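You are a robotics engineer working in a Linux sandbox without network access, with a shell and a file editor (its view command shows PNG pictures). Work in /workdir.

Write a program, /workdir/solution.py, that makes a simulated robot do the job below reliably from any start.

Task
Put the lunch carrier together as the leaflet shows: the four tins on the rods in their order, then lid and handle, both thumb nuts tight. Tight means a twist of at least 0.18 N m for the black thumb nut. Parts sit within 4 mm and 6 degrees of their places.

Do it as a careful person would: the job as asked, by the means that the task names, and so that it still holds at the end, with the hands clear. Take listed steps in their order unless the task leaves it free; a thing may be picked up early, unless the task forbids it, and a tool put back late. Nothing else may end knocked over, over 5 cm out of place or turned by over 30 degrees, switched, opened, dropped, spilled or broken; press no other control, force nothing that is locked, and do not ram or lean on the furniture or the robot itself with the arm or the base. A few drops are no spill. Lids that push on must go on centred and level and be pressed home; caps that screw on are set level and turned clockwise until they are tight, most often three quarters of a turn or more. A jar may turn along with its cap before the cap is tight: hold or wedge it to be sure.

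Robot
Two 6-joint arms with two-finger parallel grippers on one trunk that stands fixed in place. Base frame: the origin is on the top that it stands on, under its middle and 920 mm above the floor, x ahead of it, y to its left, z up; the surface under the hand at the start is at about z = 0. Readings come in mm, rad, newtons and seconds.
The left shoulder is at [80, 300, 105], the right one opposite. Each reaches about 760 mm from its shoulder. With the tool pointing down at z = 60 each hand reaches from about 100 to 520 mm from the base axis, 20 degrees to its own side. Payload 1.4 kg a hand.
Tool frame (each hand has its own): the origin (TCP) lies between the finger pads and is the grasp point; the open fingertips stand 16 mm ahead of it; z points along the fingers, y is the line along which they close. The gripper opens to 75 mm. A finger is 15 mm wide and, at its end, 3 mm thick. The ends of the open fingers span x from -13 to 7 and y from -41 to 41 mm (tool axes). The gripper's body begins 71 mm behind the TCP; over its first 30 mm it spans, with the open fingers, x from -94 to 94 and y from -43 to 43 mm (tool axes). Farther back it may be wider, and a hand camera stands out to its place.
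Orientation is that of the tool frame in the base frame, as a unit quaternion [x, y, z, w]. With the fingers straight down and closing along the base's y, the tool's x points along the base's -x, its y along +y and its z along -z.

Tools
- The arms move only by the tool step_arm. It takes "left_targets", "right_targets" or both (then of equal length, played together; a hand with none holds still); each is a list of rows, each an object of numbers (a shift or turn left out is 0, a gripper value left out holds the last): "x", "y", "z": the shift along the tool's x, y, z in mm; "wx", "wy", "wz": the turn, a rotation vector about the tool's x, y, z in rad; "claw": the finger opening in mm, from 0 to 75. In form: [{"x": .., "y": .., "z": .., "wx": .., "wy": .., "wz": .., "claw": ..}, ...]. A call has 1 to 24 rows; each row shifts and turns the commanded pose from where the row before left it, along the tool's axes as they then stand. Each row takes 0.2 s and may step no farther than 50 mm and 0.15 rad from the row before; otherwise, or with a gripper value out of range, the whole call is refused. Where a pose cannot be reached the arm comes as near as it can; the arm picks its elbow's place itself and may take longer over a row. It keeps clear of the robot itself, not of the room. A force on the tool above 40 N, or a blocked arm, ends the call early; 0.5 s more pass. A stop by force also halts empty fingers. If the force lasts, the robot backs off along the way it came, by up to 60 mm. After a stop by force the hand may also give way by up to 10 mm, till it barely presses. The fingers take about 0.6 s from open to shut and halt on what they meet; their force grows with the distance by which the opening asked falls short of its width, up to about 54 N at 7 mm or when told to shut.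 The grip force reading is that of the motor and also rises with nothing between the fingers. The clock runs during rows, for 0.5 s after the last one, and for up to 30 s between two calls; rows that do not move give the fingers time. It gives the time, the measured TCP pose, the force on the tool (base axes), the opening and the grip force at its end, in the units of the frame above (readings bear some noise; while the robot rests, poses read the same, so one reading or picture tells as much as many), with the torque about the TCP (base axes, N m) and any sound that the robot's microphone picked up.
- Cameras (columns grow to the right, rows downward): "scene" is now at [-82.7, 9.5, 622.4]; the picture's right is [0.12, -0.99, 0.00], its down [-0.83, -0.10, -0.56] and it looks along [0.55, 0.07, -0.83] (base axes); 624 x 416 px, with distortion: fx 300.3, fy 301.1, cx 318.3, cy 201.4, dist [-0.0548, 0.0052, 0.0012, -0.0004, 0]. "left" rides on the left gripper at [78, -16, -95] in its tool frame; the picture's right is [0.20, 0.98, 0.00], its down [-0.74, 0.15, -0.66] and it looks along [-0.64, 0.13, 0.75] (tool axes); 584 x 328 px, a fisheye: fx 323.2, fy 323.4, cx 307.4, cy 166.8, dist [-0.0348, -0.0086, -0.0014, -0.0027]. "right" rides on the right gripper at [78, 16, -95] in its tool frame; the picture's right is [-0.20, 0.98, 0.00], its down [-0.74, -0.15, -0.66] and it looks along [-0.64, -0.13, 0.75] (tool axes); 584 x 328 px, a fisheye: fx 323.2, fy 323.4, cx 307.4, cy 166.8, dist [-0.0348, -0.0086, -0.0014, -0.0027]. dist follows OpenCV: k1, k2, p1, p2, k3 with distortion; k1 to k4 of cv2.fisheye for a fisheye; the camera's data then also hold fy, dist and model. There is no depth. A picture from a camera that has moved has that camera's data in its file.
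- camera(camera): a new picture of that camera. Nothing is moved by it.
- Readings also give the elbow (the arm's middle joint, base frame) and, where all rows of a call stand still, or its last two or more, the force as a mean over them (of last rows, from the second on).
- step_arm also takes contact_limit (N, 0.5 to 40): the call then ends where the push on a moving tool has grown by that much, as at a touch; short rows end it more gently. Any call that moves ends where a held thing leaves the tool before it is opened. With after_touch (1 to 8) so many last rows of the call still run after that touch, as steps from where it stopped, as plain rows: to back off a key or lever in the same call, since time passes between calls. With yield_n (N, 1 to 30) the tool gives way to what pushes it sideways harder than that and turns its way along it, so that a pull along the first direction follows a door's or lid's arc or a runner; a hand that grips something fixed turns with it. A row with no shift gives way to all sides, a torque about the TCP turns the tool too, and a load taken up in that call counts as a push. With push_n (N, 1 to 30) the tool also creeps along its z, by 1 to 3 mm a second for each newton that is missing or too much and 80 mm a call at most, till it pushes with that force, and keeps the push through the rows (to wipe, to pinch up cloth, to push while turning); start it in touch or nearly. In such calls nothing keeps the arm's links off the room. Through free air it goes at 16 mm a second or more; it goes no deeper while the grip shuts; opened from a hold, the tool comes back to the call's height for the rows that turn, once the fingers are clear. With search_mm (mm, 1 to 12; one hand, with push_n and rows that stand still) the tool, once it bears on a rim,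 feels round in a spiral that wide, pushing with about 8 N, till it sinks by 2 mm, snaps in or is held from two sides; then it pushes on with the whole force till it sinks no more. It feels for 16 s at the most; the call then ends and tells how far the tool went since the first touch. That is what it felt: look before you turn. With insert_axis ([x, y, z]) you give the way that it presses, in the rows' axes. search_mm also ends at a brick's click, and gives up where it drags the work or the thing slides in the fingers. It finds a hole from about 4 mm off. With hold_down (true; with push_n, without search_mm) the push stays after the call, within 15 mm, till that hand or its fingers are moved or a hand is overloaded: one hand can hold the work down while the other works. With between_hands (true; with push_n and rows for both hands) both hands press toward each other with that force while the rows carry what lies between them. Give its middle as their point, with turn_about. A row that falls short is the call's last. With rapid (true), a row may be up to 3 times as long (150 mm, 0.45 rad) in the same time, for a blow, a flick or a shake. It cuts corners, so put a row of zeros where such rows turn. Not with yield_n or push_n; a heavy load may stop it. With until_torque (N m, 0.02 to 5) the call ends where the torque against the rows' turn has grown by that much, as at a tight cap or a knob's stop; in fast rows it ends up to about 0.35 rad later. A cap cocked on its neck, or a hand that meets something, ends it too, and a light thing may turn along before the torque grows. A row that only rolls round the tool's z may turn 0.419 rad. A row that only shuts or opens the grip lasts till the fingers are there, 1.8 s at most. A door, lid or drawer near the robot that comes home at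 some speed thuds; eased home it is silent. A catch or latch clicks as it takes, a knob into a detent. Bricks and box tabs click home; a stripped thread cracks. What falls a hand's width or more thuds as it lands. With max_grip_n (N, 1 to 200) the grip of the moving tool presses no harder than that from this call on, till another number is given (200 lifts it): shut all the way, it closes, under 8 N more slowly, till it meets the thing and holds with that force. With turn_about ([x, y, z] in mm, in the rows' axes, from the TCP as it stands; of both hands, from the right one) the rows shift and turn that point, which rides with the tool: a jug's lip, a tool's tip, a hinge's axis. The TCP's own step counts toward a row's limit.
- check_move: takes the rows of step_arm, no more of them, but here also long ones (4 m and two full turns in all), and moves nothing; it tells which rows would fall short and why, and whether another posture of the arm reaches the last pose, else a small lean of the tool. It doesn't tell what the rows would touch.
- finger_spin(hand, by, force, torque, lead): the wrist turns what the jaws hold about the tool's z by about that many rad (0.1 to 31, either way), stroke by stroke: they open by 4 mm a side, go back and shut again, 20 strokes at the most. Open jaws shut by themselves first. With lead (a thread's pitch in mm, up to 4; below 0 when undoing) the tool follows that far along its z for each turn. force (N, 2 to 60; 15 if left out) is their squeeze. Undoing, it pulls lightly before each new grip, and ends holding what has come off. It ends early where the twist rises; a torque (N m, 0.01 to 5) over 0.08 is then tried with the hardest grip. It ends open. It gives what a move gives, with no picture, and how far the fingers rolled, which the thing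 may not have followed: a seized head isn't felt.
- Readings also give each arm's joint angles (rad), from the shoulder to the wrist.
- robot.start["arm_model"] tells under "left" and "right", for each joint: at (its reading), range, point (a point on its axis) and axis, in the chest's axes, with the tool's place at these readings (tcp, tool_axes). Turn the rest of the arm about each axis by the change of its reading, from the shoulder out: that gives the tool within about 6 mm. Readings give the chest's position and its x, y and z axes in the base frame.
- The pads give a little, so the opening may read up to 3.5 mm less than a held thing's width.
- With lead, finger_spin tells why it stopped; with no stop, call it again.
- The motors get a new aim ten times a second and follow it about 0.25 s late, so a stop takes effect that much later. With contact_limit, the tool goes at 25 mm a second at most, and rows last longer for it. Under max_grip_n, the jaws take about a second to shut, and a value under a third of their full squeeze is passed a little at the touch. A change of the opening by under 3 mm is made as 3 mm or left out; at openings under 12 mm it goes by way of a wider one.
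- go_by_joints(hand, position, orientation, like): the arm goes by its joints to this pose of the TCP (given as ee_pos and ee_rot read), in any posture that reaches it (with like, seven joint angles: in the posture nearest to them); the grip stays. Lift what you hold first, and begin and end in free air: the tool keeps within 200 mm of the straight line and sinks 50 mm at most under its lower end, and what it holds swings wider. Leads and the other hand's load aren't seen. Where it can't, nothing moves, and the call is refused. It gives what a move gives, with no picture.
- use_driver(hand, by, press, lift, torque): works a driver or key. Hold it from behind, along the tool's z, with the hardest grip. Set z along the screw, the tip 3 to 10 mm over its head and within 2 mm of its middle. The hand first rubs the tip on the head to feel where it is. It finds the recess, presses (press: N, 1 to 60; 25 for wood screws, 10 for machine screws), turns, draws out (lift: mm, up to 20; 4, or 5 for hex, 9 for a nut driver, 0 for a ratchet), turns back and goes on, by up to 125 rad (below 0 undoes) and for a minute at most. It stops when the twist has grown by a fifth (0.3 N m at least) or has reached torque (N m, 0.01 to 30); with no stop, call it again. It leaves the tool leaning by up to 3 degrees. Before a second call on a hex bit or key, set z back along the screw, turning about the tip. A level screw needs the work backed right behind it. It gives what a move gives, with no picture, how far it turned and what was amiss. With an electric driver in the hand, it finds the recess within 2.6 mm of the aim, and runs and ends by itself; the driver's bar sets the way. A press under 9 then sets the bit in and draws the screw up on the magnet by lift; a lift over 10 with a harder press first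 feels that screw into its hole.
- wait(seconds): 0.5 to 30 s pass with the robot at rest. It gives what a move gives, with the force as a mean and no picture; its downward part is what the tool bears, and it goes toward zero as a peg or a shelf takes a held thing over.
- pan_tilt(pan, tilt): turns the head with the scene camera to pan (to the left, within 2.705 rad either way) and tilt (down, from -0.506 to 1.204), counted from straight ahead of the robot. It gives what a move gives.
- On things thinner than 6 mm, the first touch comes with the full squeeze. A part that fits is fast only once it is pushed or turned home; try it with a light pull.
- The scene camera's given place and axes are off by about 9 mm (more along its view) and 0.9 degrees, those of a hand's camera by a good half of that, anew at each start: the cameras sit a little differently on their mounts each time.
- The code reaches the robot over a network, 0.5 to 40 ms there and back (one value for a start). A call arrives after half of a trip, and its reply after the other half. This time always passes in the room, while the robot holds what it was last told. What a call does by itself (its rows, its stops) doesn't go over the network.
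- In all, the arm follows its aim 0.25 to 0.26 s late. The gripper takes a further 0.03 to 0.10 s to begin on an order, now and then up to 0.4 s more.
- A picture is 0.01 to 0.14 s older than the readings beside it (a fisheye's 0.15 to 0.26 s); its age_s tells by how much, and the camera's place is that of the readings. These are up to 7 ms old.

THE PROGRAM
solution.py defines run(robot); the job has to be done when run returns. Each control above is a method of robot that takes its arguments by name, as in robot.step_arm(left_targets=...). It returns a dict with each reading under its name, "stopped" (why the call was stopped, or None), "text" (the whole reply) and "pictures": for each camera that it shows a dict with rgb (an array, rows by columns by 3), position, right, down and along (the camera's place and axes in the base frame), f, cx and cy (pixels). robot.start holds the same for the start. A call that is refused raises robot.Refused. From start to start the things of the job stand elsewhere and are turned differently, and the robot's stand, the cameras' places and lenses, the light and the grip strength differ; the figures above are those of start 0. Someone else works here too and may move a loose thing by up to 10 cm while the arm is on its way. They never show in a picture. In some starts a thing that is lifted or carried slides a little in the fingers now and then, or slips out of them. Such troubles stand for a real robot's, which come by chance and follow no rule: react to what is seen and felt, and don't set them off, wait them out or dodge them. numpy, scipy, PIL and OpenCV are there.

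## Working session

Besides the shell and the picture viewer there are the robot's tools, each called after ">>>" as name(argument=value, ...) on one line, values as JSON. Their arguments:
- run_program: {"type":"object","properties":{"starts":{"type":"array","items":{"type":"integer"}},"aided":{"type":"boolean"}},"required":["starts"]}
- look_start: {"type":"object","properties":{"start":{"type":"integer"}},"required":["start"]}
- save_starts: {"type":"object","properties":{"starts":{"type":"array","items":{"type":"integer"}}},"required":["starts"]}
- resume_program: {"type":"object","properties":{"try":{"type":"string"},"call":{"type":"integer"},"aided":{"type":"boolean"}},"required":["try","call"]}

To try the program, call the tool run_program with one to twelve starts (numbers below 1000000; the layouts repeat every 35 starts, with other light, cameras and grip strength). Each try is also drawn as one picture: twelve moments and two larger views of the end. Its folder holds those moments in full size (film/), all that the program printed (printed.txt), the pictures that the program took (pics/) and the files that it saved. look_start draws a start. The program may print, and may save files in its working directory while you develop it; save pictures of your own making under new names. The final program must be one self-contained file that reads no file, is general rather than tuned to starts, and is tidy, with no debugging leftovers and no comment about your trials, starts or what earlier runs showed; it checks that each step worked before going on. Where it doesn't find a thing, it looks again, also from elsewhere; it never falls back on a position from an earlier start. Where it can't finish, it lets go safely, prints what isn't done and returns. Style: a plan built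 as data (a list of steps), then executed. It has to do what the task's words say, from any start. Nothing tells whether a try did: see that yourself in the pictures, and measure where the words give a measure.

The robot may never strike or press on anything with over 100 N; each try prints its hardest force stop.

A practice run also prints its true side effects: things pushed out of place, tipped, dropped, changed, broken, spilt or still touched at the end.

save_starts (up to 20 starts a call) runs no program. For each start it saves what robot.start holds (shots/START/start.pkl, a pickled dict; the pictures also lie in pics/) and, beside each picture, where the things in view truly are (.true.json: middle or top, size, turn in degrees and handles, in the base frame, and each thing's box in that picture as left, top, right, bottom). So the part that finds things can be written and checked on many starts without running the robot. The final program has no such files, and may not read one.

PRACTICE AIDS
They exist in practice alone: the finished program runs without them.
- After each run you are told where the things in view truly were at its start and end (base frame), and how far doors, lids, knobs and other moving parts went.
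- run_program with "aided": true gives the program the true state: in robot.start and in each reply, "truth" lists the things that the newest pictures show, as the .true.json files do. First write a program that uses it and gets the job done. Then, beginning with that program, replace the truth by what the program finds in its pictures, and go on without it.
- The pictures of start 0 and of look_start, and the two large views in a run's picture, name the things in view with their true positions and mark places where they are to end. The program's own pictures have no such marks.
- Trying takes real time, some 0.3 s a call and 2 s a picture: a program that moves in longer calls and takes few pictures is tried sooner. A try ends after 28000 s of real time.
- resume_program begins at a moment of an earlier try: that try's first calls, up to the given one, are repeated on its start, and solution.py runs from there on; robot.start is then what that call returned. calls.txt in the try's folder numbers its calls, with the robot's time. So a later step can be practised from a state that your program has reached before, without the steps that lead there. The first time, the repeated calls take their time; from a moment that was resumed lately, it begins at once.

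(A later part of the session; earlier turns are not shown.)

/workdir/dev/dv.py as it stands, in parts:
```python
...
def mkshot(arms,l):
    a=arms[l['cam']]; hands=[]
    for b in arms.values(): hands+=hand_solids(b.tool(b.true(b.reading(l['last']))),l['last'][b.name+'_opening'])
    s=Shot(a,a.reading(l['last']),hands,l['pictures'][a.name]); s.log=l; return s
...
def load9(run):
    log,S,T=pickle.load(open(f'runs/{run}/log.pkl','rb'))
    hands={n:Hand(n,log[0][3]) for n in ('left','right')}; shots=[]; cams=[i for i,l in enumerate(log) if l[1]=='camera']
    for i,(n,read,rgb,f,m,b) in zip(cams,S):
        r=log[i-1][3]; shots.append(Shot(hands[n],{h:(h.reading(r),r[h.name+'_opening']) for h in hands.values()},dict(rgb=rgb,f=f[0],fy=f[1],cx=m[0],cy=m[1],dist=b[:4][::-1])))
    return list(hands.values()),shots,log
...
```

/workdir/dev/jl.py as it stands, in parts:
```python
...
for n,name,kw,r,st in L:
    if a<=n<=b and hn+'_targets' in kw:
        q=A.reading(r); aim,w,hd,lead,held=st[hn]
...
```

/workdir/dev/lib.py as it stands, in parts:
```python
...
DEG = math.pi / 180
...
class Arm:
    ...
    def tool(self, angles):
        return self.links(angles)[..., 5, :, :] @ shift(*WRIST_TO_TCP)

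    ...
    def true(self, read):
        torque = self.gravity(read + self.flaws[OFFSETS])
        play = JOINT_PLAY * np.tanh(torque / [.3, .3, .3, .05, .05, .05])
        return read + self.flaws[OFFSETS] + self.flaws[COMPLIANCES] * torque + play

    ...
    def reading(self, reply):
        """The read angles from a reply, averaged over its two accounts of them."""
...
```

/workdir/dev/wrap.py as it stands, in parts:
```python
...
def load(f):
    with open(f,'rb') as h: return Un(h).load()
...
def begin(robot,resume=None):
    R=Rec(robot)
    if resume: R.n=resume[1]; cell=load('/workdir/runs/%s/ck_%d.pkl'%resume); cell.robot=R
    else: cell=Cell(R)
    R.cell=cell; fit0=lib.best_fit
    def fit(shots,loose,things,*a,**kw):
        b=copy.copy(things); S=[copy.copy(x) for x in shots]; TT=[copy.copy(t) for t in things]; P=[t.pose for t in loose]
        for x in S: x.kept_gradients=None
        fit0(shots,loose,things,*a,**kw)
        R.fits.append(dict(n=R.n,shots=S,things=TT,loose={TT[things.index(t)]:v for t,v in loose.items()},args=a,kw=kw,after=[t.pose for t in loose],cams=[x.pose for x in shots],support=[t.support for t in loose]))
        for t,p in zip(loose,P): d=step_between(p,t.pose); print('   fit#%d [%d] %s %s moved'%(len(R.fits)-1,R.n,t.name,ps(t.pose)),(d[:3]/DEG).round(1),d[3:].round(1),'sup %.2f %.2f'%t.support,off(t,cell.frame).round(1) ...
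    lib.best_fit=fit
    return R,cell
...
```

```bash
cd /workdir; for s in 18 1 2 9; do echo "## $s"; sed -n '/nuts on/,$p' runs/023_start$s/printed.txt | grep -v '^ *$' | grep -v checkpoint | cut -c1-190 | tr -s ' ' | sed -e "s/('b nut', //g; s/('andle', //g" | awk -v s=$s 's!=18 || (NR>13 && NR<31)' | head -40; done
```

```text
## 18
 s5 540 [676] l a89.6 Tz0.11 o25.2 F[-1 -2 0] m[ 3.8 1.1 -0.2] | r a90.4 Tz0.12 o25.9 F[ 3 -5 -4] m[-0.7 -2.2 1.2]
 s6 630 [681] l a89.4 Tz0.12 o25.2 F[ 1 -1 -1] m[ 3.8 2.4 -0.2] | r a90.8 Tz0.11 o25.7 F[ 3 -5 -2] m[-1.1 -2. 1.1]
 s7 720 [686] l a89.3 Tz0.16 o25.2 F[-1 -2 0] m[5.5 3.1 0.1] | r a91.1 Tz0.10 o25.7 F[ 3 -4 -3] m[-0.1 -2.8 1. ]
 s8 810 [691] l a89.4 Tz0.13 o25.2 F[-1 -2 -1] m[5.7 2.8 0.4] | r a91.1 Tz0.07 o25.7 F[ 2 -3 -1] m[-0.3 -3.5 1.1]
 T [[290.0, 34.0, 240.0], 84.0, 0), [299.0, 114.0, 226.0], -51.0, 0), [281.0, -45.0, 226.0], -87.0, 0)]
 s9 900 [697] l a89.3 Tz0.08 o25.2 F[-2 -2 -1] m[6. 3.3 1.3] | r a91.0 Tz0.10 o25.2 F[ 4 -5 -3] m[-0.6 -3.3 1.7]
 s10 990 [702] l a89.4 Tz0.12 o25.2 F[-2 -2 0] m[6.7 2.5 1.1] | r a90.6 Tz0.09 o25.0 F[ 4 -6 -4] m[-1.5 -3.1 0.3]
 s11 1080 [707] l a89.4 Tz0.08 o25.2 F[-2 -2 0] m[7.6 4.3 0.9] | r a91.2 Tz0.10 o24.7 F[ 4 -4 -4] m[-1.4 -3.9 1.4]
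 s12 1170 [712] l a89.0 Tz0.15 o25.2 F[-2 -2 0] m[7.6 4.8 1.2] | r a91.2 Tz0.08 o25.0 F[ 3 -5 -5] m[-1.6 -3.5 1. ]
 T [[287.0, 29.0, 240.0], 78.0, 0), [302.0, 108.0, 225.0], -50.0, 0), [269.0, -49.0, 225.0], -96.0, 0)]
 s13 1260 [718] l a88.5 Tz0.11 o25.0 F[-2 -1 0] m[9.4 4.7 1.9] | r a91.4 Tz0.09 o24.5 F[ 3 -6 -4] m[-1.2 -4.9 0.5]
 s14 1275 [722] l a16.7 Tz0.10 o24.7 F[ 1 -6 1] m[2.8 0.1 2.1] | r a15.1 Tz0.12 o25.0 F[5 2 0] m[-1.7 0.6 0.4]
 s14 1290 [723] l a30.8 Tz0.09 o24.7 F[ 1 -2 0] m[3.1 2.2 1.8] | r a30.9 Tz0.08 o24.7 F[5 0 1] m[0. 0.5 0.4]
 s14 1305 [724] l a45.3 Tz0.11 o24.7 F[ 0 -1 -1] m[5.6 3.9 2.1] | r a46.2 Tz0.07 o24.5 F[ 3 -1 -4] m[-0.2 -1. 0.7]
 s14 1320 [725] l a59.5 Tz0.12 o24.7 F[ 0 -2 0] m[6.9 4.7 1.9] | r a61.2 Tz0.12 o24.5 F[ 4 -1 -2] m[ 0.2 -2.5 0.5]
 s14 1335 [726] l a73.8 Tz0.17 o24.7 F[ 6 -1 4] m[9.3 4.8 2.1] | r a76.8 Tz0.07 o24.5 F[ 3 -4 -4] m[-0.1 -4.5 0.7]
 s14 1350 [727] l a88.3 Tz0.10 o24.7 F[2 1 2] m[11.1 5. 2.1] | r a91.7 Tz0.07 o24.5 F[ 2 -6 -3] m[-0.2 -6.5 0.8]
## 1
 T [[358.0, 202.0, 240.0], -85.0, 0), [352.0, 282.0, 228.0], 63.0, 0), [365.0, 122.0, 228.0], -93.0, 0)]
 fit#140 [1440] first nut (362.0 282.8 220.9 yaw 0.00 tilt 0.02) moved [-0. 0. 0.] [ 1.1 -1.4 -0.4] sup 0.44 0.56 
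 fit#141 [1443] first nut (361.4 283.7 221.0 yaw 0.00 tilt 0.09) moved [-0. 0.1 0. ] [-0.6 0.9 0.2] sup 0.44 0.59 
 fit#142 [1448] second nut (373.1 127.6 221.1 yaw 0.00 tilt 0.04) moved [-0. -0. 0.] [0.1 3. 0. ] sup 0.60 0.36 
 fit#143 [1451] second nut (373.5 127.5 221.4 yaw -0.00 tilt 0.12) moved [-0.1 0. -0. ] [ 0.3 -0.2 0.3] sup 0.59 0.47 
turners [('left', 55, -8, 50), ('right', 85, 82, 50)] grip 200 limit 0.6
 s0 50 [1456] l a50.2 Tz0.11 o25.5 F[-2 -5 1] m[-0.5 0.2 0.8] | r a50.2 Tz0.12 o25.8 F[ 2 -4 0] m[ 1.2 -0.2 1.6]
 T [[358.0, 201.0, 240.0], -86.0, 0), [353.0, 281.0, 228.0], 13.0, 0), [364.0, 122.0, 228.0], -144.0, 0)]
 s1 100 [1461] l a49.6 Tz0.10 o25.5 F[-2 -4 0] m[-0.6 0.3 1. ] | r a50.1 Tz0.09 o25.3 F[ 1 -2 -1] m[ 1. -0.2 1.6]
 s2 150 [1465] l a49.7 Tz0.12 o25.8 F[-1 -3 0] m[-0.2 0.5 0.9] | r a50.2 Tz0.07 o25.5 F[-1 -7 -1] m[1.7 0.3 1.6]
 s3 200 [1469] l a49.3 Tz0.06 o25.5 F[-1 -2 0] m[-0.2 -0.4 0.9] | r a50.1 Tz0.08 o25.8 F[-2 -5 0] m[ 1.5 -0.4 2.2]
 s4 250 [1473] l a49.5 Tz0.10 o25.5 F[-1 -3 0] m[0.3 0.5 1.2] | r a50.5 Tz0.05 o25.3 F[ 0 -4 0] m[ 1.6 -0.5 3. ]
 T [[358.0, 201.0, 240.0], -87.0, 0), [355.0, 280.0, 228.0], 174.0, 0), [363.0, 121.0, 228.0], 13.0, 0)]
 s5 300 [1478] l a49.3 Tz0.07 o25.8 F[-2 0 -1] m[0.6 0.9 1.1] | r a50.3 Tz0.13 o25.3 F[ 0 -5 -1] m[1.9 0.1 2.9]
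 s6 350 [1482] l a49.1 Tz0.06 o25.3 F[ 0 -3 0] m[1.3 0.8 1.3] | r a50.7 Tz0.07 o25.5 F[ 2 -3 0] m[ 1.3 -0.8 2.9]
 s7 400 [1486] l a48.9 Tz0.10 o25.8 F[-1 0 0] m[2. 1.5 1.1] | r a51.1 Tz0.05 o25.3 F[ 1 -7 -1] m[ 2. -0.7 2.2]
 s8 450 [1490] l a48.5 Tz0.10 o25.5 F[0 1 0] m[3.2 1.8 1.5] | r a51.3 Tz0.09 o24.6 F[ 0 -6 0] m[ 1.8 -1.1 2.4]
 T [[358.0, 197.0, 240.0], -91.0, 0), [361.0, 277.0, 227.0], -22.0, 0), [357.0, 117.0, 227.0], 168.0, 0)]
 s9 500 [1495] l a48.1 Tz0.12 o25.1 F[1 2 0] m[3.9 2.2 1.2] | r a51.4 Tz0.13 o25.1 F[ 0 -7 0] m[ 2.8 -1.9 3.2]
 s10 550 [1499] l a47.2 Tz0.19 o24.6 F[ 1 2 -1] m[6. 4.2 1.5] | r a52.1 Tz0.12 o24.8 F[-2 -9 -1] m[ 3.2 -3. 2.4]
 lost [1502] l a-0.1 Tz-0.10 o20.7 F[-3 0 0] m[-2. -2. 0.7] | r a-0.7 Tz-0.10 o24.2 F[-5 -3 -1] m[-2.5 3.8 1.7]
 T [[361.0, 195.0, 240.0], -96.0, 0), [368.0, 273.0, 227.0], -127.0, 0), [352.0, 114.0, 227.0], 63.0, 0)]
Done: tighten both nuts
Done: take the hands clear
## 2
 T [[397.0, 86.0, 240.0], 90.0, 0), [397.0, 167.0, 228.0], 80.0, 0), [397.0, 7.0, 228.0], 7.0, 0)]
 fit#73 [674] first nut (399.3 167.5 221.3 yaw 0.00 tilt 0.02) moved [-0. -0. 0.] [ 3.8 -1.8 -0.4] sup 0.73 0.38 
 fit#74 [677] first nut (399.4 167.8 221.2 yaw 0.01 tilt 0.05) moved [-0. 0. 0.] [0. 0.3 0. ] sup 0.72 0.43 
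 fit#75 [682] second nut (395.1 10.7 221.3 yaw -0.00 tilt 0.03) moved [ 0. -0. -0.] [-0.8 -0. -0.3] sup 0.68 0.40 
 fit#76 [685] second nut (396.4 11.3 221.5 yaw -0.01 tilt 0.03) moved [-0. -0. -0.] [1.3 0.7 0.3] sup 0.57 0.46 
turners [('left', 85, 8, 85), ('right', 85, 95, 85)] grip 200 limit 0.9
 s0 85 [692] l a84.7 Tz0.07 o25.4 F[-3 -5 0] m[1.5 0.1 0.2] | r a85.1 Tz0.13 o25.7 F[ 0 -6 0] m[ 0.6 -1. -0.9]
 T [[398.0, 86.0, 240.0], 88.0, 0), [400.0, 166.0, 228.0], -4.0, 0), [395.0, 6.0, 228.0], -78.0, 0)]
 s1 170 [698] l a83.9 Tz0.11 o25.4 F[5 4 3] m[ 5.2 1.6 -1.3] | r a84.8 Tz0.06 o25.7 F[-4 -5 0] m[-0.1 -0.7 -0.7]
 s2 255 [703] l a81.8 Tz0.24 o25.7 F[0 2 2] m[11.7 6.7 -1.4] | r a84.3 Tz0.15 o25.4 F[-3 -5 0] m[-1.1 0.8 -1.3]
 T [[403.0, 88.0, 240.0], 82.0, 0), [415.0, 168.0, 228.0], -168.0, 0), [391.0, 9.0, 228.0], 112.0, 0)]
 lost [707] l a0.2 Tz-0.11 o0.0 F[-2 0 -2] m[-0.8 -0.4 -2.1] | r a-0.9 Tz-0.08 o25.4 F[-5 2 0] m[-2.5 1.2 -0.2]
 T [[405.0, 91.0, 240.0], 78.0, 0), [421.0, 170.0, 228.0], -136.0, 0), [389.0, 13.0, 228.0], 112.0, 0)]
Done: tighten both nuts
Done: take the hands clear
## 9
 T [[393.0, 137.0, 240.0], -95.0, 0), [400.0, 215.0, 228.0], 116.0, 0), [386.0, 56.0, 228.0], 129.0, 0)]
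 fit#105 [950] first nut (397.7 212.4 220.4 yaw 0.00 tilt 0.06) moved [-0. 0.1 0. ] [ 2.1 -3.1 -0.6] sup 0.56 0.39 
 fit#106 [953] first nut (400.4 211.2 221.0 yaw -0.01 tilt 0.22) moved [ 0. 0.1 -0. ] [ 2.7 -1.1 0.8] sup 0.60 0.38 
 fit#107 [958] second nut (383.1 56.4 220.5 yaw -0.00 tilt 0.04) moved [ 0. 0. -0.] [0.6 1.5 0.1] sup 0.63 0.50 
 fit#108 [961] second nut (383.9 57.0 221.1 yaw -0.01 tilt 0.04) moved [-0. 0. -0.] [0.8 0.6 0.5] sup 0.55 0.56 
turners [('left', 75, -2, 70), ('right', 85, 88, 70)] grip 200 limit 0.6
 s0 70 [968] l a69.4 Tz0.07 o25.7 F[ 0 -4 0] m[3.4 0.8 0.3] | r a68.9 Tz0.11 o25.2 F[-2 -4 -1] m[-1.5 2. 1.1]
 T [[395.0, 138.0, 240.0], -99.0, 0), [406.0, 219.0, 228.0], 46.0, 0), [382.0, 60.0, 228.0], 61.0, 0)]
 s1 140 [974] l a69.2 Tz0.04 o25.4 F[-5 1 0] m[0.2 2.1 0.6] | r a70.0 Tz0.08 o25.7 F[-6 -6 0] m[-1.8 -1.2 -0. ]
 s2 210 [979] l a69.2 Tz0.04 o25.2 F[3 1 1] m[ 3.1 1.7 -0.2] | r a68.8 Tz0.08 o25.7 F[-5 -4 0] m[-2.1 1.5 -0.1]
 s3 280 [984] l a69.4 Tz0.09 o25.7 F[-4 0 2] m[0.2 2.4 0.6] | r a69.7 Tz0.10 o25.4 F[-6 -7 0] m[-1.4 -1.5 -0.5]
 s4 350 [989] l a69.0 Tz0.13 o25.9 F[ 2 -4 1] m[ 3.7 2.3 -1. ] | r a68.8 Tz0.12 o25.2 F[-5 -6 0] m[-2.4 1.9 0.3]
 T [[395.0, 139.0, 240.0], -100.0, 0), [409.0, 219.0, 227.0], 136.0, 0), [381.0, 62.0, 227.0], 150.0, 0)]
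 s5 420 [995] l a69.3 Tz0.08 o25.4 F[-5 2 1] m[-0.3 2.5 -0.4] | r a70.1 Tz0.08 o25.9 F[-6 -7 -1] m[-0.6 -2.5 -0.5]
 s6 490 [1000] l a69.2 Tz0.08 o25.2 F[ 0 -3 0] m[ 1.8 1.9 -2. ] | r a68.9 Tz0.13 o25.2 F[-1 -4 0] m[-1.1 1.2 -0.5]
 s7 560 [1005] l a68.7 Tz0.05 o25.7 F[0 1 1] m[ 4.3 4.3 -1.4] | r a69.0 Tz0.06 o25.2 F[-6 -6 1] m[-2.7 1.6 -1.5]
 s8 630 [1010] l a68.3 Tz0.15 o25.2 F[0 3 1] m[ 3.9 6.1 -0.9] | r a68.7 Tz0.13 o25.9 F[-7 -6 0] m[-4.3 1.8 -1.6]
 T [[395.0, 141.0, 240.0], -102.0, 0), [411.0, 220.0, 227.0], -116.0, 0), [379.0, 63.0, 227.0], -126.0, 0)]
 s9 700 [1016] l a68.3 Tz0.18 o25.2 F[-2 5 2] m[ 4. 5.9 -1.3] | r a68.9 Tz0.15 o25.9 F[-7 -6 0] m[-4.1 1. -1.7]
 s10 770 [1021] l a67.9 Tz0.19 o25.2 F[4 6 4] m[ 5.8 6.9 -1.6] | r a67.9 Tz0.12 o25.2 F[-4 -4 0] m[-4.6 3.1 -2.4]
 lost [1024] l a-0.6 Tz-0.02 o0.0 F[ 0 0 -1] m[-3.6 0.4 -4.2] | r a-0.6 Tz-0.02 o25.2 F[2 8 2] m[-1.9 0.8 -1.5]
 T [[404.0, 143.0, 240.0], -110.0, 0), [433.0, 219.0, 226.0], 131.0, 0), [377.0, 69.0, 226.0], 102.0, 0)]
Done: tighten both nuts
Done: take the hands clear
```

```bash
cd /workdir; for s in 11 14 9; do echo "## $s"; sed -n '/checkpoint.*put the handle/,/nuts on/p' runs/023_start$s/printed.txt | grep -v '^ *$' | grep -E 'Could|Done|While|stop|\] [a-z]* nut.*\] *$|frame' | cut -c1-170 | tr -s ' ' | sed -e 's/moved \[[^]]*\]//' | head -48; done
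```

```text
## 11
 fit#61 [598] first nut (394.8 175.1 239.4 yaw -9.47 tilt 0.82)  [-1.8 0.2 1.8] sup 0.48 0.45 [ 1.7 3. 15.9]
 fit#61 [598] frame (395.2 93.3 1.5 yaw 88.22 tilt 0.00)  [ 0.9 -0.5 1.9] sup 0.65 0.60 
 fit#62 [605] first nut (398.7 173.8 230.2 yaw -10.11 tilt 1.06)  [ 0.9 -0.2 0. ] sup 0.45 0.43 [1.4 0. 5.7]
 fit#62 [605] frame (395.8 92.5 2.5 yaw 87.93 tilt 0.00)  [ 0.6 -0.8 1. ] sup 0.64 0.63 
 fit#63 [624] first nut (399.3 173.7 236.6 yaw -9.71 tilt 1.38)  [-0.9 0.4 0.1] sup 0.48 0.49 [ 0.9 -1. 12.1]
 fit#63 [624] frame (395.3 93.0 2.5 yaw 87.88 tilt 0.00)  [-0.5 0.4 0. ] sup 0.63 0.60 
 fit#64 [634] first nut (398.7 172.4 230.6 yaw -9.59 tilt 2.61)  [ 0.8 -1.2 -0.8] sup 0.44 0.45 [-0.2 -0.5 5.7]
 fit#64 [634] frame (395.5 92.7 2.9 yaw 88.09 tilt 0.00)  [ 0.2 -0.2 0.4] sup 0.65 0.61 
 fit#65 [654] first nut (398.4 173.9 237.7 yaw -9.74 tilt 5.20)  [0.5 1.4 1. ] sup 0.48 0.53 [ 1.1 -0.2 12.9]
 fit#65 [654] frame (395.4 92.8 2.8 yaw 87.97 tilt 0.00)  [-0.2 0.1 -0.1] sup 0.64 0.60 
 fit#66 [661] first nut (399.7 173.0 230.5 yaw -9.78 tilt 0.89)  [ 0.7 -0.3 -0.8] sup 0.46 0.43 [ 0.8 -0.6 6.1]
 fit#66 [661] frame (396.1 92.3 2.4 yaw 87.90 tilt 0.00)  [ 0.7 -0.5 -0.4] sup 0.65 0.64 
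Done: start the left nut
 fit#71 [698] second nut (393.1 14.9 243.8 yaw 70.33 tilt 0.90)  [-1.9 0.4 0.4] sup 0.45 0.52 [ 1.8 -0.1 19.6]
 fit#71 [698] frame (395.6 93.1 2.2 yaw 88.15 tilt 0.00)  [-0.5 0.8 -0.2] sup 0.60 0.54 
 fit#72 [705] second nut (393.2 13.4 231.7 yaw 70.21 tilt 1.69)  [ 0.8 0.1 -0.4] sup 0.40 0.48 [-0.6 0.1 7.1]
 fit#72 [705] frame (395.8 94.0 2.5 yaw 88.16 tilt 0.00)  [0.3 0.8 0.3] sup 0.59 0.53 
Could not start the right nut: the second nut and the rods are not where they should be
 fit#81 [811] second nut (390.4 12.1 243.0 yaw 69.90 tilt 1.16)  [-1.8 -0.7 1.2] sup 0.37 0.59 [-1.1 2.7 18.7]
 fit#81 [811] frame (396.1 93.1 2.3 yaw 87.83 tilt 0.00)  [ 0.8 -0.6 -0.2] sup 0.62 0.60 
Could not start the right nut: the second nut and the rods are not where they should be
 fit#90 [915] second nut (390.9 13.6 242.4 yaw 70.00 tilt 1.22)  [-1.4 -0.6 0.9] sup 0.43 0.55 [ 0.4 2.5 18.4]
 fit#90 [915] frame (395.5 93.2 2.0 yaw 88.51 tilt 0.00)  [ 0. -0.7 -0.3] sup 0.35 0.43 
 fit#91 [922] second nut (394.2 14.5 230.9 yaw 70.14 tilt 0.27)  [ 0.4 1. -0.5] sup 0.44 0.59 [0.6 0.2 7. ]
 fit#91 [922] frame (396.3 93.9 1.8 yaw 88.68 tilt 0.00)  [ 0.7 0.7 -0.2] sup 0.34 0.57 
 fit#92 [932] second nut (393.3 14.0 237.5 yaw 70.57 tilt 0.55)  [-0.6 -1. 0.5] sup 0.40 0.63 [ 1.1 -0.3 13.3]
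 fit#92 [932] frame (395.8 92.9 2.2 yaw 87.98 tilt 0.00)  [-0.5 -1. 0.4] sup 0.41 0.44 
 fit#93 [942] second nut (394.1 13.1 231.2 yaw 70.11 tilt 0.38)  [0.2 0.9 0. ] sup 0.45 0.56 [-0.6 -0.1 7. ]
 fit#93 [942] frame (396.2 93.7 2.2 yaw 88.49 tilt 0.00)  [ 0.4 0.7 -0. ] sup 0.38 0.48 
 fit#94 [954] second nut (393.6 12.9 237.4 yaw 70.29 tilt 0.56)  [-0.1 -0.6 -0.2] sup 0.43 0.55 [-0.2 -0.3 13.8]
 fit#94 [954] frame (396.4 93.0 1.7 yaw 87.79 tilt 0.00)  [ 0.3 -0.6 -0.5] sup 0.34 0.50 
 fit#95 [963] second nut (393.7 13.7 230.3 yaw 69.90 tilt 0.99)  [ 0.4 0. -0.3] sup 0.44 0.58 [-0.6 -0.9 6.4]
 fit#95 [963] frame (395.5 94.3 1.8 yaw 88.05 tilt 0.00)  [-0.9 1.2 0.1] sup 0.34 0.47 
 fit#96 [980] second nut (391.6 13.6 239.0 yaw 70.06 tilt 0.58)  [-0.6 -0.1 0.4] sup 0.40 0.58 [ 0.7 1.9 15.2]
 fit#96 [980] frame (395.9 92.9 1.8 yaw 88.28 tilt 0.00)  [ 0.4 -1.4 -0. ] sup 0.34 0.43 
Could not start the right nut: the second nut and the rods are not where they should be
 [992] ['stops so far: 1, the hardest at 43 N', 'stopped in row 3 (right hand): the force on the tool passed its limit at 43 N (the readings are from after the stop); t
 [993] ['stops so far: 2, the hardest at 59 N', 'stopped in row 4 (right hand): the force on the tool passed its limit at 59 N (the readings are from after the stop); t
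 [994] ['stops so far: 2, the hardest at 59 N']
 [995] ['stops so far: 2, the hardest at 59 N']
 [996] ['stops so far: 2, the hardest at 59 N']
 [998] ['stops so far: 2, the hardest at 59 N']
 [1000] ['stops so far: 2, the hardest at 59 N']
 [1001] ['stops so far: 2, the hardest at 59 N']
 [1002] ['stops so far: 2, the hardest at 59 N']
 [1003] ['stops so far: 2, the hardest at 59 N']
 [1004] ['stops so far: 2, the hardest at 59 N']
 [1006] ['stops so far: 2, the hardest at 59 N']
## 14
 fit#73 [704] first nut (358.1 164.5 239.9 yaw -12.11 tilt 0.27)  [-2.9 0.9 1.2] sup 0.59 0.65 [ 1.4 4.6 16. ]
 fit#73 [704] frame (357.7 83.0 1.9 yaw 86.52 tilt 0.00)  [0. 0.1 0.5] sup 0.51 0.48 
 fit#74 [713] first nut (362.0 163.0 230.9 yaw -12.66 tilt 0.39)  [-0.2 0.6 -0.2] sup 0.53 0.60 [ 0.1 -0.6 6.8]
 fit#74 [713] frame (356.8 83.1 2.1 yaw 86.66 tilt 0.00)  [-0.9 0.1 0.2] sup 0.40 0.51 
 fit#75 [726] first nut (361.5 163.3 235.1 yaw -11.83 tilt 1.14)  [ 0.2 -0.6 -0.2] sup 0.59 0.57 [-0.6 -1.3 10.9]
 fit#75 [726] frame (356.4 84.0 2.2 yaw 87.16 tilt 0.00)  [-0.5 0.9 0. ] sup 0.54 0.53 
 fit#76 [735] first nut (359.5 165.2 229.5 yaw -12.65 tilt 0.57)  [-0.3 0.4 0.5] sup 0.62 0.62 [1.3 1.6 5.2]
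 fit#76 [735] frame (356.8 83.9 2.2 yaw 86.97 tilt 0.00)  [ 0.4 -0.1 0.1] sup 0.45 0.54 
 fit#77 [752] first nut (364.2 163.9 235.4 yaw -12.29 tilt 1.21)  [ 2.1 -0.9 -0.4] sup 0.49 0.51 [ 0.7 -2.8 11.2]
 fit#77 [752] frame (357.4 83.4 2.2 yaw 87.13 tilt 0.00)  [ 0.6 -0.4 -0. ] sup 0.52 0.51 
 fit#78 [761] first nut (360.0 163.6 231.5 yaw -12.39 tilt 0.42)  [-1.7 0.6 0.1] sup 0.53 0.57 [-0.3 -0.3 7.2]
 fit#78 [761] frame (356.2 84.0 2.3 yaw 87.52 tilt 0.00)  [-1.1 0.5 0.1] sup 0.42 0.54 
 fit#79 [774] first nut (360.5 165.9 235.0 yaw -12.44 tilt 0.83)  [ 0.5 -0.4 0.2] sup 0.56 0.64 [ 1.8 -1. 10.7]
 fit#79 [774] frame (356.4 84.2 2.4 yaw 87.84 tilt 0.00)  [0.1 0.2 0.1] sup 0.49 0.51 
 fit#80 [782] first nut (359.4 165.1 230.5 yaw -12.80 tilt 0.21)  [-0.4 0.5 -0. ] sup 0.50 0.62 [ 1. -0.1 6.1]
 fit#80 [782] frame (356.1 84.1 2.4 yaw 87.77 tilt 0.00)  [-0.3 -0.1 0. ] sup 0.52 0.49 
 fit#81 [794] first nut (349.1 166.5 221.2 yaw -12.42 tilt 0.36)  [ 0.7 -0.6 -0.9] sup 0.54 0.45 [ 0.7 12.6 -3.6]
 fit#81 [794] frame (357.7 85.2 2.8 yaw 87.20 tilt 0.00)  [1.6 1.1 0.4] sup 0.65 0.39 
Could not start the left nut: the first nut and the rods are not where they should be
 [803] ['stops so far: 1, the hardest at 44 N', 'stopped in row 3 (left hand): the force on the tool passed its limit at 44 N (the readings are from after the stop); th
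While putting back: the left arm stopped on its way: stopped in row 3 (left hand): the force on the tool passed its limit at 44 N (the readings are from after the stop); 
Could not start the left nut: the left arm stopped on its way: stopped in row 3 (left hand): the force on the tool passed its limit at 44 N (the readings are from after t
 [804] ['stops so far: 1, the hardest at 44 N']
 [805] ['stops so far: 1, the hardest at 44 N']
 [806] ['stops so far: 2, the hardest at 44 N', 'stopped in row 6 (left hand): the force on the tool passed its limit at 42 N (the readings are from after the stop); th
 [807] ['stops so far: 3, the hardest at 44 N', 'stopped in row 15 (left hand): the force on the tool passed its limit at 42 N (the readings are from after the stop); t
 [808] ['stops so far: 4, the hardest at 44 N', 'stopped in row 17 (left hand): the force on the tool passed its limit at 44 N (the readings are from after the stop); t
 [809] ['stops so far: 5, the hardest at 44 N', 'stopped in row 17 (left hand): the force on the tool passed its limit at 42 N (the readings are from after the stop); t
 [810] ['stops so far: 6, the hardest at 44 N', 'stopped in row 16 (left hand): the force on the tool passed its limit at 41 N (the readings are from after the stop); t
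While putting back: the first nut doesn't come to stand
Could not start the left nut: the first nut doesn't come to stand
 [811] ['stops so far: 6, the hardest at 44 N']
 [812] ['stops so far: 6, the hardest at 44 N']
 [813] ['stops so far: 7, the hardest at 44 N', 'stopped in row 2 (left hand): the force on the tool passed its limit at 42 N (the readings are from after the stop); th
 [814] ['stops so far: 8, the hardest at 46 N', 'stopped in row 14 (left hand): the force on the tool passed its limit at 46 N (the readings are from after the stop); t
 [815] ['stops so far: 9, the hardest at 46 N', 'stopped in row 16 (left hand): the force on the tool passed its limit at 44 N (the readings are from after the stop); t
 [816] ['stops so far: 10, the hardest at 46 N', 'stopped in row 16 (left hand): the force on the tool passed its limit at 46 N (the readings are from after the stop); 
 [817] ['stops so far: 11, the hardest at 46 N', 'stopped in row 15 (left hand): the force on the tool passed its limit at 43 N (the readings are from after the stop); 
While putting back: the first nut doesn't come to stand
Could not start the left nut: the first nut doesn't come to stand
## 9
 fit#71 [618] first nut (397.2 214.0 241.4 yaw -14.47 tilt 1.20)  [-1.7 -0.2 1. ] sup 0.45 0.60 [-0.3 -0.7 17.6]
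 fit#71 [618] frame (388.5 134.8 1.8 yaw 84.23 tilt 0.00)  [-2. 1. 0.9] sup 0.67 0.55 
 fit#72 [630] first nut (398.3 214.3 230.8 yaw -14.92 tilt 0.68)  [ 1.9 -1.3 0.5] sup 0.38 0.56 [ 0. -0.6 6.5]
 fit#72 [630] frame (389.5 134.7 2.3 yaw 84.05 tilt 0.00)  [ 1. -0. 0.5] sup 0.65 0.57 
Could not start the left nut: the first nut and the rods are not where they should be
 fit#82 [736] first nut (398.1 215.0 239.4 yaw -9.81 tilt 0.40)  [ 0.6 0. -0.2] sup 0.41 0.48 [ 1.3 -2.1 15.2]
 fit#82 [736] frame (388.4 134.2 2.3 yaw 84.69 tilt 0.00)  [-1.8 -0.8 -0.1] sup 0.62 0.53 
 fit#83 [744] first nut (395.7 214.8 231.2 yaw -9.74 tilt 0.90)  [-0.2 -0.2 -0.1] sup 0.41 0.55 [ 0.5 -0. 7. ]
 fit#83 [744] frame (388.0 134.6 2.1 yaw 84.59 tilt 0.00)  [-0.4 0.3 -0.1] sup 0.61 0.52 
 fit#84 [758] first nut (395.2 214.5 236.8 yaw -9.81 tilt 0.69)  [ 0.3 -0. 0.9] sup 0.41 0.54 [ 0.9 1.8 12.6]
 fit#84 [758] frame (389.1 133.8 2.3 yaw 84.37 tilt 0.00)  [ 1. -0.8 0.1] sup 0.53 0.52 
 fit#85 [766] first nut (395.3 212.5 230.4 yaw -10.30 tilt 0.76)  [-1.6 -0.8 -0.4] sup 0.36 0.48 [-1.7 1. 6. ]
 fit#85 [766] frame (388.9 134.5 2.4 yaw 84.54 tilt 0.00)  [-0.2 0.7 0.1] sup 0.58 0.51 
Could not start the left nut: the first nut and the rods are not where they should be
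 fit#95 [868] first nut (399.5 214.7 241.8 yaw -10.03 tilt 0.25)  [0.1 0.5 1.2] sup 0.44 0.60 [ 0.9 -3.5 17.1]
 fit#95 [868] frame (388.6 134.4 2.7 yaw 84.81 tilt 0.00)  [-1.9 -0.7 0.3] sup 0.66 0.49 
 fit#96 [877] first nut (396.6 213.4 232.9 yaw -9.99 tilt 0.47)  [ 0.6 -1.7 -0.5] sup 0.51 0.55 [-0.7 -0.8 8.8]
 fit#96 [877] frame (389.4 134.5 2.1 yaw 85.35 tilt 0.00)  [ 0.8 0. -0.6] sup 0.65 0.60 
Done: start the left nut
 fit#101 [917] second nut (380.6 54.5 240.9 yaw 74.91 tilt 1.82)  [-1.7 0.5 1.4] sup 0.41 0.58 [-1.2 2. 16.9]
 fit#101 [917] frame (389.0 135.3 2.0 yaw 85.49 tilt 0.00)  [-0.4 0.8 -0.1] sup 0.52 0.54 
 fit#102 [925] second nut (383.7 55.2 232.6 yaw 75.03 tilt 0.53)  [ 0.9 -0. 0.1] sup 0.45 0.61 [-0.7 -0.9 8.5]
 fit#102 [925] frame (389.2 135.7 2.0 yaw 85.45 tilt 0.00)  [0.3 0.4 0. ] sup 0.55 0.50 
Done: start the right nut
```

```bash
cd /workdir; cat dev/jl.py dev/vf.py dev/dv.py | head -70; cat > dev/cl.py <<'E'
# cl.py run first last hand : call log
from wrap import *
run,a,b,hn=sys.argv[1],int(sys.argv[2]),int(sys.argv[3]),sys.argv[4]
import glob,re
d='/workdir/runs/'+run
L=load(d+'/log.pkl')['log']
cks=sorted(int(re.findall(r'ck_(\d+)',f)[0]) for f in glob.glob(d+'/ck_*.pkl'))
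cell=load(d+'/ck_%d.pkl'%cks[-1]); h=[x for x in cell.hands if x.name[0]==hn][0]
for i,(n,name,kw,r,st) in enumerate(L):
    if a<=n<=b:
        if name=='camera':
            tt=[(t['name'][-5:],t['centre'],t['yaw'],t['tilt']) for t in r.get('truth') or [] if any(w in t['name'] for w in sys.argv[5:])]
            print(n,'cam',kw['camera'][0],str(tt).replace('.0','') if tt else ''); continue
        if not any(k.startswith(h.name) for k in kw): continue
        now=h.tool(h.true(h.reading(r))); w=h.tool(h.true(st[h.name][1]))
        print(n,kw.get(h.name+'_targets'),'at',now[:3,3].round(1),'az %.0f'%(math.atan2(now[1,2],now[0,2])/DEG),'miss',(now-w)[:3,3].round(1),'F',np.round(r[h.name+'_force']).astype(int),'Tz',r[h.name+'_torque'][2],'o',r[h.name+'_opening'],(r['stopped'] or '')[:30])
E
python3 dev/cl.py 023_start11 598 680 l nut | tr -s ' '
```

```text
# joint log: jl.py run from to [hand]
from wrap import *
L=load(f'runs/{sys.argv[1]}/log.pkl')['log']; a,b=int(sys.argv[2]),int(sys.argv[3]); hn=sys.argv[4] if len(sys.argv)>4 else 'left'; A=Arm(hn); q0=None
for n,name,kw,r,st in L:
    if a<=n<=b and hn+'_targets' in kw:
        q=A.reading(r); aim,w,hd,lead,held=st[hn]
        if q0 is None: q0=q; a0=aim
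        print(n,'%2d'%kw[hn+'_targets'],'daim',(aim-a0)/DEG,'dq',(q-q0)/DEG,'aim-q',(aim-q)/DEG,'w-q',(w-q)/DEG,'F',np.array(r[hn+'_force'])); q0=q; a0=aim
# view fits: vf.py run idx[,idx...] [size]
import sys; sys.path.insert(0,'/workdir/dev')
from wrap import *
from dv import overlay,sheet
def getfit(L,i,after=True):
    f=L['fits'][i]; S=[copy.copy(s) for s in f['shots']]; TT=[copy.copy(t) for t in f['things']]; loose={TT[f['things'].index(t)]:v for t,v in f['loose'].items()}
    if after:
        for s,p in zip(S,f['cams']): s.pose=p
        for t,p in zip(loose,f['after']): t.pose=p
    return S,loose,TT
if __name__=='__main__':
    ims=[]
    for a in sys.argv[1:]:
        run,idx=a.split(':'); L=load(f'runs/{run}/log.pkl')
        for i in idx.split(','):
            S,loose,TT=getfit(L,int(i)); ims+=[overlay(s,loose,TT,1.6) for s in S]
    sheet(ims,2)
from lib import *
import lib, pickle, time, sys, json, glob
np.set_printoptions(precision=2,suppress=True,linewidth=200)
def mkshot(arms,l):
    a=arms[l['cam']]; hands=[]
    for b in arms.values(): hands+=hand_solids(b.tool(b.true(b.reading(l['last']))),l['last'][b.name+'_opening'])
    s=Shot(a,a.reading(l['last']),hands,l['pictures'][a.name]); s.log=l; return s
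def getarms(run):
    arms={'left':Arm('left'),'right':Arm('right')}
    for a,f in zip(arms.values(),pickle.load(open(f'dev/flaws_{run}.pkl','rb'))): a.flaws=f
    return arms
def tpose(t): return standing(*t['centre'][:2],t['foot_top_z'][0],t['yaw']*DEG)
def overlay(shot,show,things,S=2.,box=None,size=None):
    im=shot.rgb[:,:,::-1]
    if box is None: M=np.array([[S,0,(S-1)/2],[0,S,(S-1)/2]]); size=(int(584*S),int(328*S))
    else: S=size/(2*box[2]); M=np.array([[S,0,-S*(box[0]-box[2])],[0,S,-S*(box[1]-box[2])]]); size=(size,size)
    im=cv2.warpAffine(np.ascontiguousarray(im),M,size,flags=cv2.INTER_CUBIC)
    for t in show:
        i,P,uv,n=seen_edges(shot,t,things)
        for u in uv@M[:,:2].T+M[:,2]: cv2.circle(im,tuple(np.round(u*16).astype(int)),16,(0,255,255),-1,cv2.LINE_AA,4)
    return im
def zoom(shot,t,things,size=400,show=None):
    uv=shot.project(carry(t.pose,t.shape.edges[:,:3])); uv=np.clip(uv,0,[584,328]); c=(uv.min(0)+uv.max(0))/2
    return overlay(shot,show or [t],things,box=(*c,max(10,np.ptp(uv,axis=0).max()/2+6)),size=size)
def sheet(ims,cols,out='dev/m1.png'):
    ims=list(ims)
    while len(ims)%cols: ims.append(np.zeros_like(ims[0]))
    cv2.imwrite(out,np.vstack([np.hstack(ims[i:i+cols]) for i in range(0,len(ims),cols)]))
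def ps(T): return '(%.1f %.1f %.1f yaw %.2f tilt %.2f)'%(*T[:3,3],yaw_of(T)/DEG,tilt_of(T)/DEG)
def load9(run):
    log,S,T=pickle.load(open(f'runs/{run}/log.pkl','rb'))
    hands={n:Hand(n,log[0][3]) for n in ('left','right')}; shots=[]; cams=[i for i,l in enumerate(log) if l[1]=='camera']
    for i,(n,read,rgb,f,m,b) in zip(cams,S):
        r=log[i-1][3]; shots.append(Shot(hands[n],{h:(h.reading(r),r[h.name+'_opening']) for h in hands.values()},dict(rgb=rgb,f=f[0],fy=f[1],cx=m[0],cy=m[1],dist=b[:4][::-1])))
    return list(hands.values()),shots,log
def truths(log):
    T={}
    for l in log:
        for t in l[3].get('truth') or []:
            if t['name'].split()[-1] in ('tin','frame','lid','handle','nut','tray'): T[t['name'],(round(t['centre'][0]),) if 'nut' in t['name'] else 0]=t
    return list(T.values())
def plot(x,ys,title='',size=(300,260),line=False,xl=None,yl=None):
    im=np.full((size[1],size[0],3),255,np.uint8); x=np.asarray(x,float); ys=np.atleast_2d(np.asarray(ys,float))
    xl=xl or (x.min(),x.max()); yl=yl or (np.nanmin(ys),np.nanmax(ys)); f=lambda a,b:(int(35+(a-xl[0])/(xl[1]-xl[0]+1e-9)*(size[0]-45)),int(size[1]-20-(b-yl[0])/(yl[1]-yl[0]+1e-9)*(size[1]-40)))
    cv2.line(im,f(xl[0],0),f(xl[1],0),(200,200,200)); cv2.line(im,f(0,yl[0]),f(0,yl[1]),(200,200,200))
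598 cam l [('b nut', [396, 174, 247], 109, 0), ('b nut', [214, -132, 13], 88, 0)]
599 4 at [393.3 175.2 247.3] az -10 miss [-0.1 0.6 -0.3] F [ 4 -2 4] Tz 0.02 o 25.9 
600 cam r [('b nut', [399, 174, 237], 108, 1), ('b nut', [214, -132, 13], 88, 0)]
602 cam r [('b nut', [399, 174, 237], 108, 1), ('b nut', [214, -132, 13], 88, 0)]
604 cam r [('b nut', [399, 174, 237], 108, 1), ('b nut', [214, -132, 13], 88, 0)]
605 cam l [('b nut', [399, 174, 237], 108, 1), ('b nut', [214, -132, 13], 88, 0)]
606 4 at [393.3 175.5 244.3] az -8 miss [-0.4 1.8 -1.4] F [-3 3 -5] Tz -0.01 o 25.9 
607 2 at [392.7 172.3 245.2] az -10 miss [-1. -1.5 -0.5] F [-3 2 -5] Tz 0.0 o 25.9 
608 2 at [394.4 174.9 246.5] az -9 miss [0.7 1.2 0.8] F [-3 2 -5] Tz 0.02 o 25.9 
609 2 at [394.8 173.6 246.5] az -9 miss [ 1. -0.2 0.8] F [ 3 -2 3] Tz -0.03 o 25.9 
610 2 at [391.9 173.3 245.3] az -9 miss [-1.8 -0.5 -0.4] F [ 4 -2 4] Tz 0.06 o 25.9 
611 2 at [393.4 173.3 246.6] az -10 miss [-0.3 -0.4 1. ] F [-3 0 -3] Tz 0.09 o 25.9 
612 5 at [395.5 172.4 240.5] az -10 miss [ 1.7 -1.3 3.8] F [ 2 -2 7] Tz 0.05 o 25.9 
613 24 at [398.2 172.9 240.1] az -49 miss [ 1.7 -4.2 5.4] F [-6 -1 0] Tz 0.05 o 25.9 
614 9 at [398.7 172.7 239.8] az -60 miss [ 2.2 -4.4 5.2] F [-6 0 1] Tz 0.07 o 25.9 
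615 7 at [399. 173. 245.9] az -60 miss [0.4 0.3 0.1] F [-4 0 -5] Tz -0.01 o 25.9 
616 5 at [399.4 173.2 259.3] az -60 miss [ 0.7 0.5 -0.6] F [-6 1 -6] Tz 0.01 o 25.9 
617 24 at [397.2 174.5 255.2] az -22 miss [3.5 0.8 1.6] F [ 5 -1 4] Tz -0.06 o 25.9 
618 9 at [395.1 174.5 253.6] az -9 miss [ 1.4 0.8 -0.1] F [0 2 0] Tz -0.1 o 25.9 
619 cam r [('b nut', [401, 173, 244], 108, 1), ('b nut', [214, -132, 13], 88, 0)]
621 cam r [('b nut', [401, 173, 244], 109, 1), ('b nut', [214, -132, 13], 88, 0)]
623 cam r [('b nut', [401, 173, 244], 108, 1), ('b nut', [214, -132, 13], 88, 0)]
624 cam l [('b nut', [401, 173, 244], 108, 1), ('b nut', [214, -132, 13], 88, 0)]
625 4 at [395.9 172.7 249.5] az -10 miss [ 2.1 -1.3 0.9] F [ 4 -2 5] Tz 0.01 o 25.9 
626 2 at [395. 175.5 249.2] az -9 miss [1.2 1.5 0.6] F [ 5 -2 5] Tz 0.01 o 25.9 
627 2 at [393.4 173. 248.1] az -10 miss [-0.4 -1. -0.4] F [1 0 1] Tz 0.0 o 25.9 
628 2 at [393.8 174.4 248.6] az -10 miss [-0.1 0.4 0.1] F [ 2 -1 2] Tz -0.06 o 25.9 
629 cam r [('b nut', [399, 172, 239], 108, 1), ('b nut', [214, -132, 13], 88, 0)]
631 cam r [('b nut', [399, 172, 239], 108, 1), ('b nut', [214, -132, 13], 88, 0)]
633 cam r [('b nut', [399, 172, 239], 108, 1), ('b nut', [214, -132, 13], 88, 0)]
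634 cam l [('b nut', [399, 172, 239], 108, 1), ('b nut', [214, -132, 13], 88, 0)]
635 6 at [392.7 176. 246.1] az -10 miss [ 0.5 0.7 -0.3] F [ 5 -2 4] Tz -0.04 o 25.9 
636 2 at [391.9 174.5 246.4] az -11 miss [-0.3 -0.8 0. ] F [ 0 0 -2] Tz 0.07 o 25.9 
637 2 at [391.2 176.7 245.2] az -10 miss [-1. 1.5 -1.2] F [ 4 -2 3] Tz -0.07 o 25.9 
638 2 at [392.7 176.9 245.9] az -10 miss [ 0.5 1.6 -0.5] F [-4 1 -4] Tz 0.0 o 25.9 
639 2 at [392.1 174. 245.6] az -11 miss [-0.1 -1.3 -0.8] F [-3 2 -5] Tz 0.06 o 25.9 
640 2 at [392.8 175.1 247.8] az -11 miss [ 0.6 -0.2 1.3] F [ 4 -1 2] Tz -0.07 o 25.9 
641 2 at [392.5 175. 246.9] az -11 miss [ 0.3 -0.3 0.4] F [ 5 -2 4] Tz -0.07 o 25.9 
642 5 at [392.4 174.4 240.5] az -11 miss [ 0.2 -0.9 3. ] F [ 2 -1 4] Tz -0.08 o 25.9 
643 24 at [394.5 178.5 238.1] az -48 miss [-1.8 -0.4 2.6] F [-3 1 4] Tz 0.09 o 25.9 
644 10 at [395.4 178.3 238.1] az -60 miss [-0.9 -0.6 2.7] F [-7 1 2] Tz 0.08 o 25.9 
645 6 at [394.8 178. 243.4] az -60 miss [-0.6 -0.3 -0.7] F [-1 0 -4] Tz 0.0 o 25.9 
646 5 at [395.1 177.8 257.1] az -60 miss [-0.3 -0.6 -0.9] F [-4 1 -5] Tz 0.0 o 25.9 
647 24 at [392.6 175.9 255.2] az -21 miss [0.4 0.7 0.8] F [1 1 0] Tz -0.08 o 25.9 
648 8 at [392.2 175.7 254.2] az -10 miss [-0. 0.4 -0.2] F [-4 3 -4] Tz -0.05 o 25.9 
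649 cam r [('b nut', [399, 174, 245], 107, 6), ('b nut', [214, -132, 13], 88, 0)]
651 cam r [('b nut', [399, 174, 245], 107, 6), ('b nut', [214, -132, 13], 88, 0)]
653 cam r [('b nut', [399, 173, 245], 107, 6), ('b nut', [214, -132, 13], 88, 0)]
654 cam l [('b nut', [399, 173, 245], 107, 6), ('b nut', [214, -132, 13], 88, 0)]
655 9 at [393.7 174. 247.9] az -9 miss [ 0.5 0.7 -0.9] F [-3 2 -5] Tz -0.07 o 25.9 
656 cam r [('b nut', [399, 173, 238], 107, 1), ('b nut', [214, -132, 13], 88, 0)]
658 cam r [('b nut', [399, 173, 238], 107, 1), ('b nut', [214, -132, 13], 88, 0)]
660 cam r [('b nut', [400, 172, 239], 107, 1), ('b nut', [214, -132, 13], 88, 0)]
661 cam l [('b nut', [400, 172, 239], 107, 1), ('b nut', [214, -132, 13], 88, 0)]
662 4 at [393.7 172. 246.3] az -10 miss [ 0.6 -1.4 0.1] F [ 3 -3 4] Tz 0.01 o 25.9 
663 2 at [393.4 173.3 245.5] az -11 miss [ 0.2 -0.1 -0.7] F [ 0 -2 0] Tz 0.06 o 25.9 
664 5 at [393.2 173.2 240.8] az -11 miss [ 0.1 -0.2 3.7] F [ 1 -1 7] Tz 0.03 o 25.9 
665 24 at [395.2 177.1 237.7] az -48 miss [-1. -0.4 2.5] F [1 1 7] Tz 0.05 o 25.9 
666 10 at [396.2 177.8 237.6] az -59 miss [0.1 0.3 2.4] F [-5 0 -1] Tz 0.11 o 25.9 
667 6 at [396.7 178.8 239.4] az -61 miss [ 0.5 0.9 -4.2] F [ -5 -2 -15] Tz 0.03 o 25.8 
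668 4 at [396.6 178.7 238.1] az -61 miss [-0. -0. 0.7] F [-7 -1 -2] Tz 0.12 o 25.8 
669 1 at [396.8 179. 238.3] az -61 miss [0.1 0.2 0.2] F [ 0 -2 2] Tz 0.07 o 25.8 
670 2 at [396.8 179.4 238.3] az -61 miss [0.2 0.6 0.2] F [2 0 3] Tz -0.05 o 43.8 
671 7 at [388.7 195.5 256.8] az -61 miss [ 0.6 1.5 -2.5] F [-1 -2 -4] Tz 0.07 o 43.8 
672 cam l [('b nut', [399, 172, 228], 55, 0), ('b nut', [214, -132, 13], 88, 0)]
673 7 at [378.5 209.4 281.6] az -61 miss [-1.1 0.1 1.1] F [-4 -2 -6] Tz 0.09 o 43.8 
674 cam l [('b nut', [399, 172, 228], 55, 0), ('b nut', [214, -132, 13], 88, 0)]
675 24 at [213.7 476.9 304.1] az 49 miss [-1.4 -1. 1.6] F [1 0 4] Tz -0.08 o 43.8 
676 1 at [213.7 476.9 304.1] az 49 miss [-1.4 -1. 1.6] F [2 0 5] Tz -0.05 o 43.8 
678 cam r [('b nut', [399, 172, 228], 55, 0), ('b nut', [214, -132, 13], 88, 0)]
```

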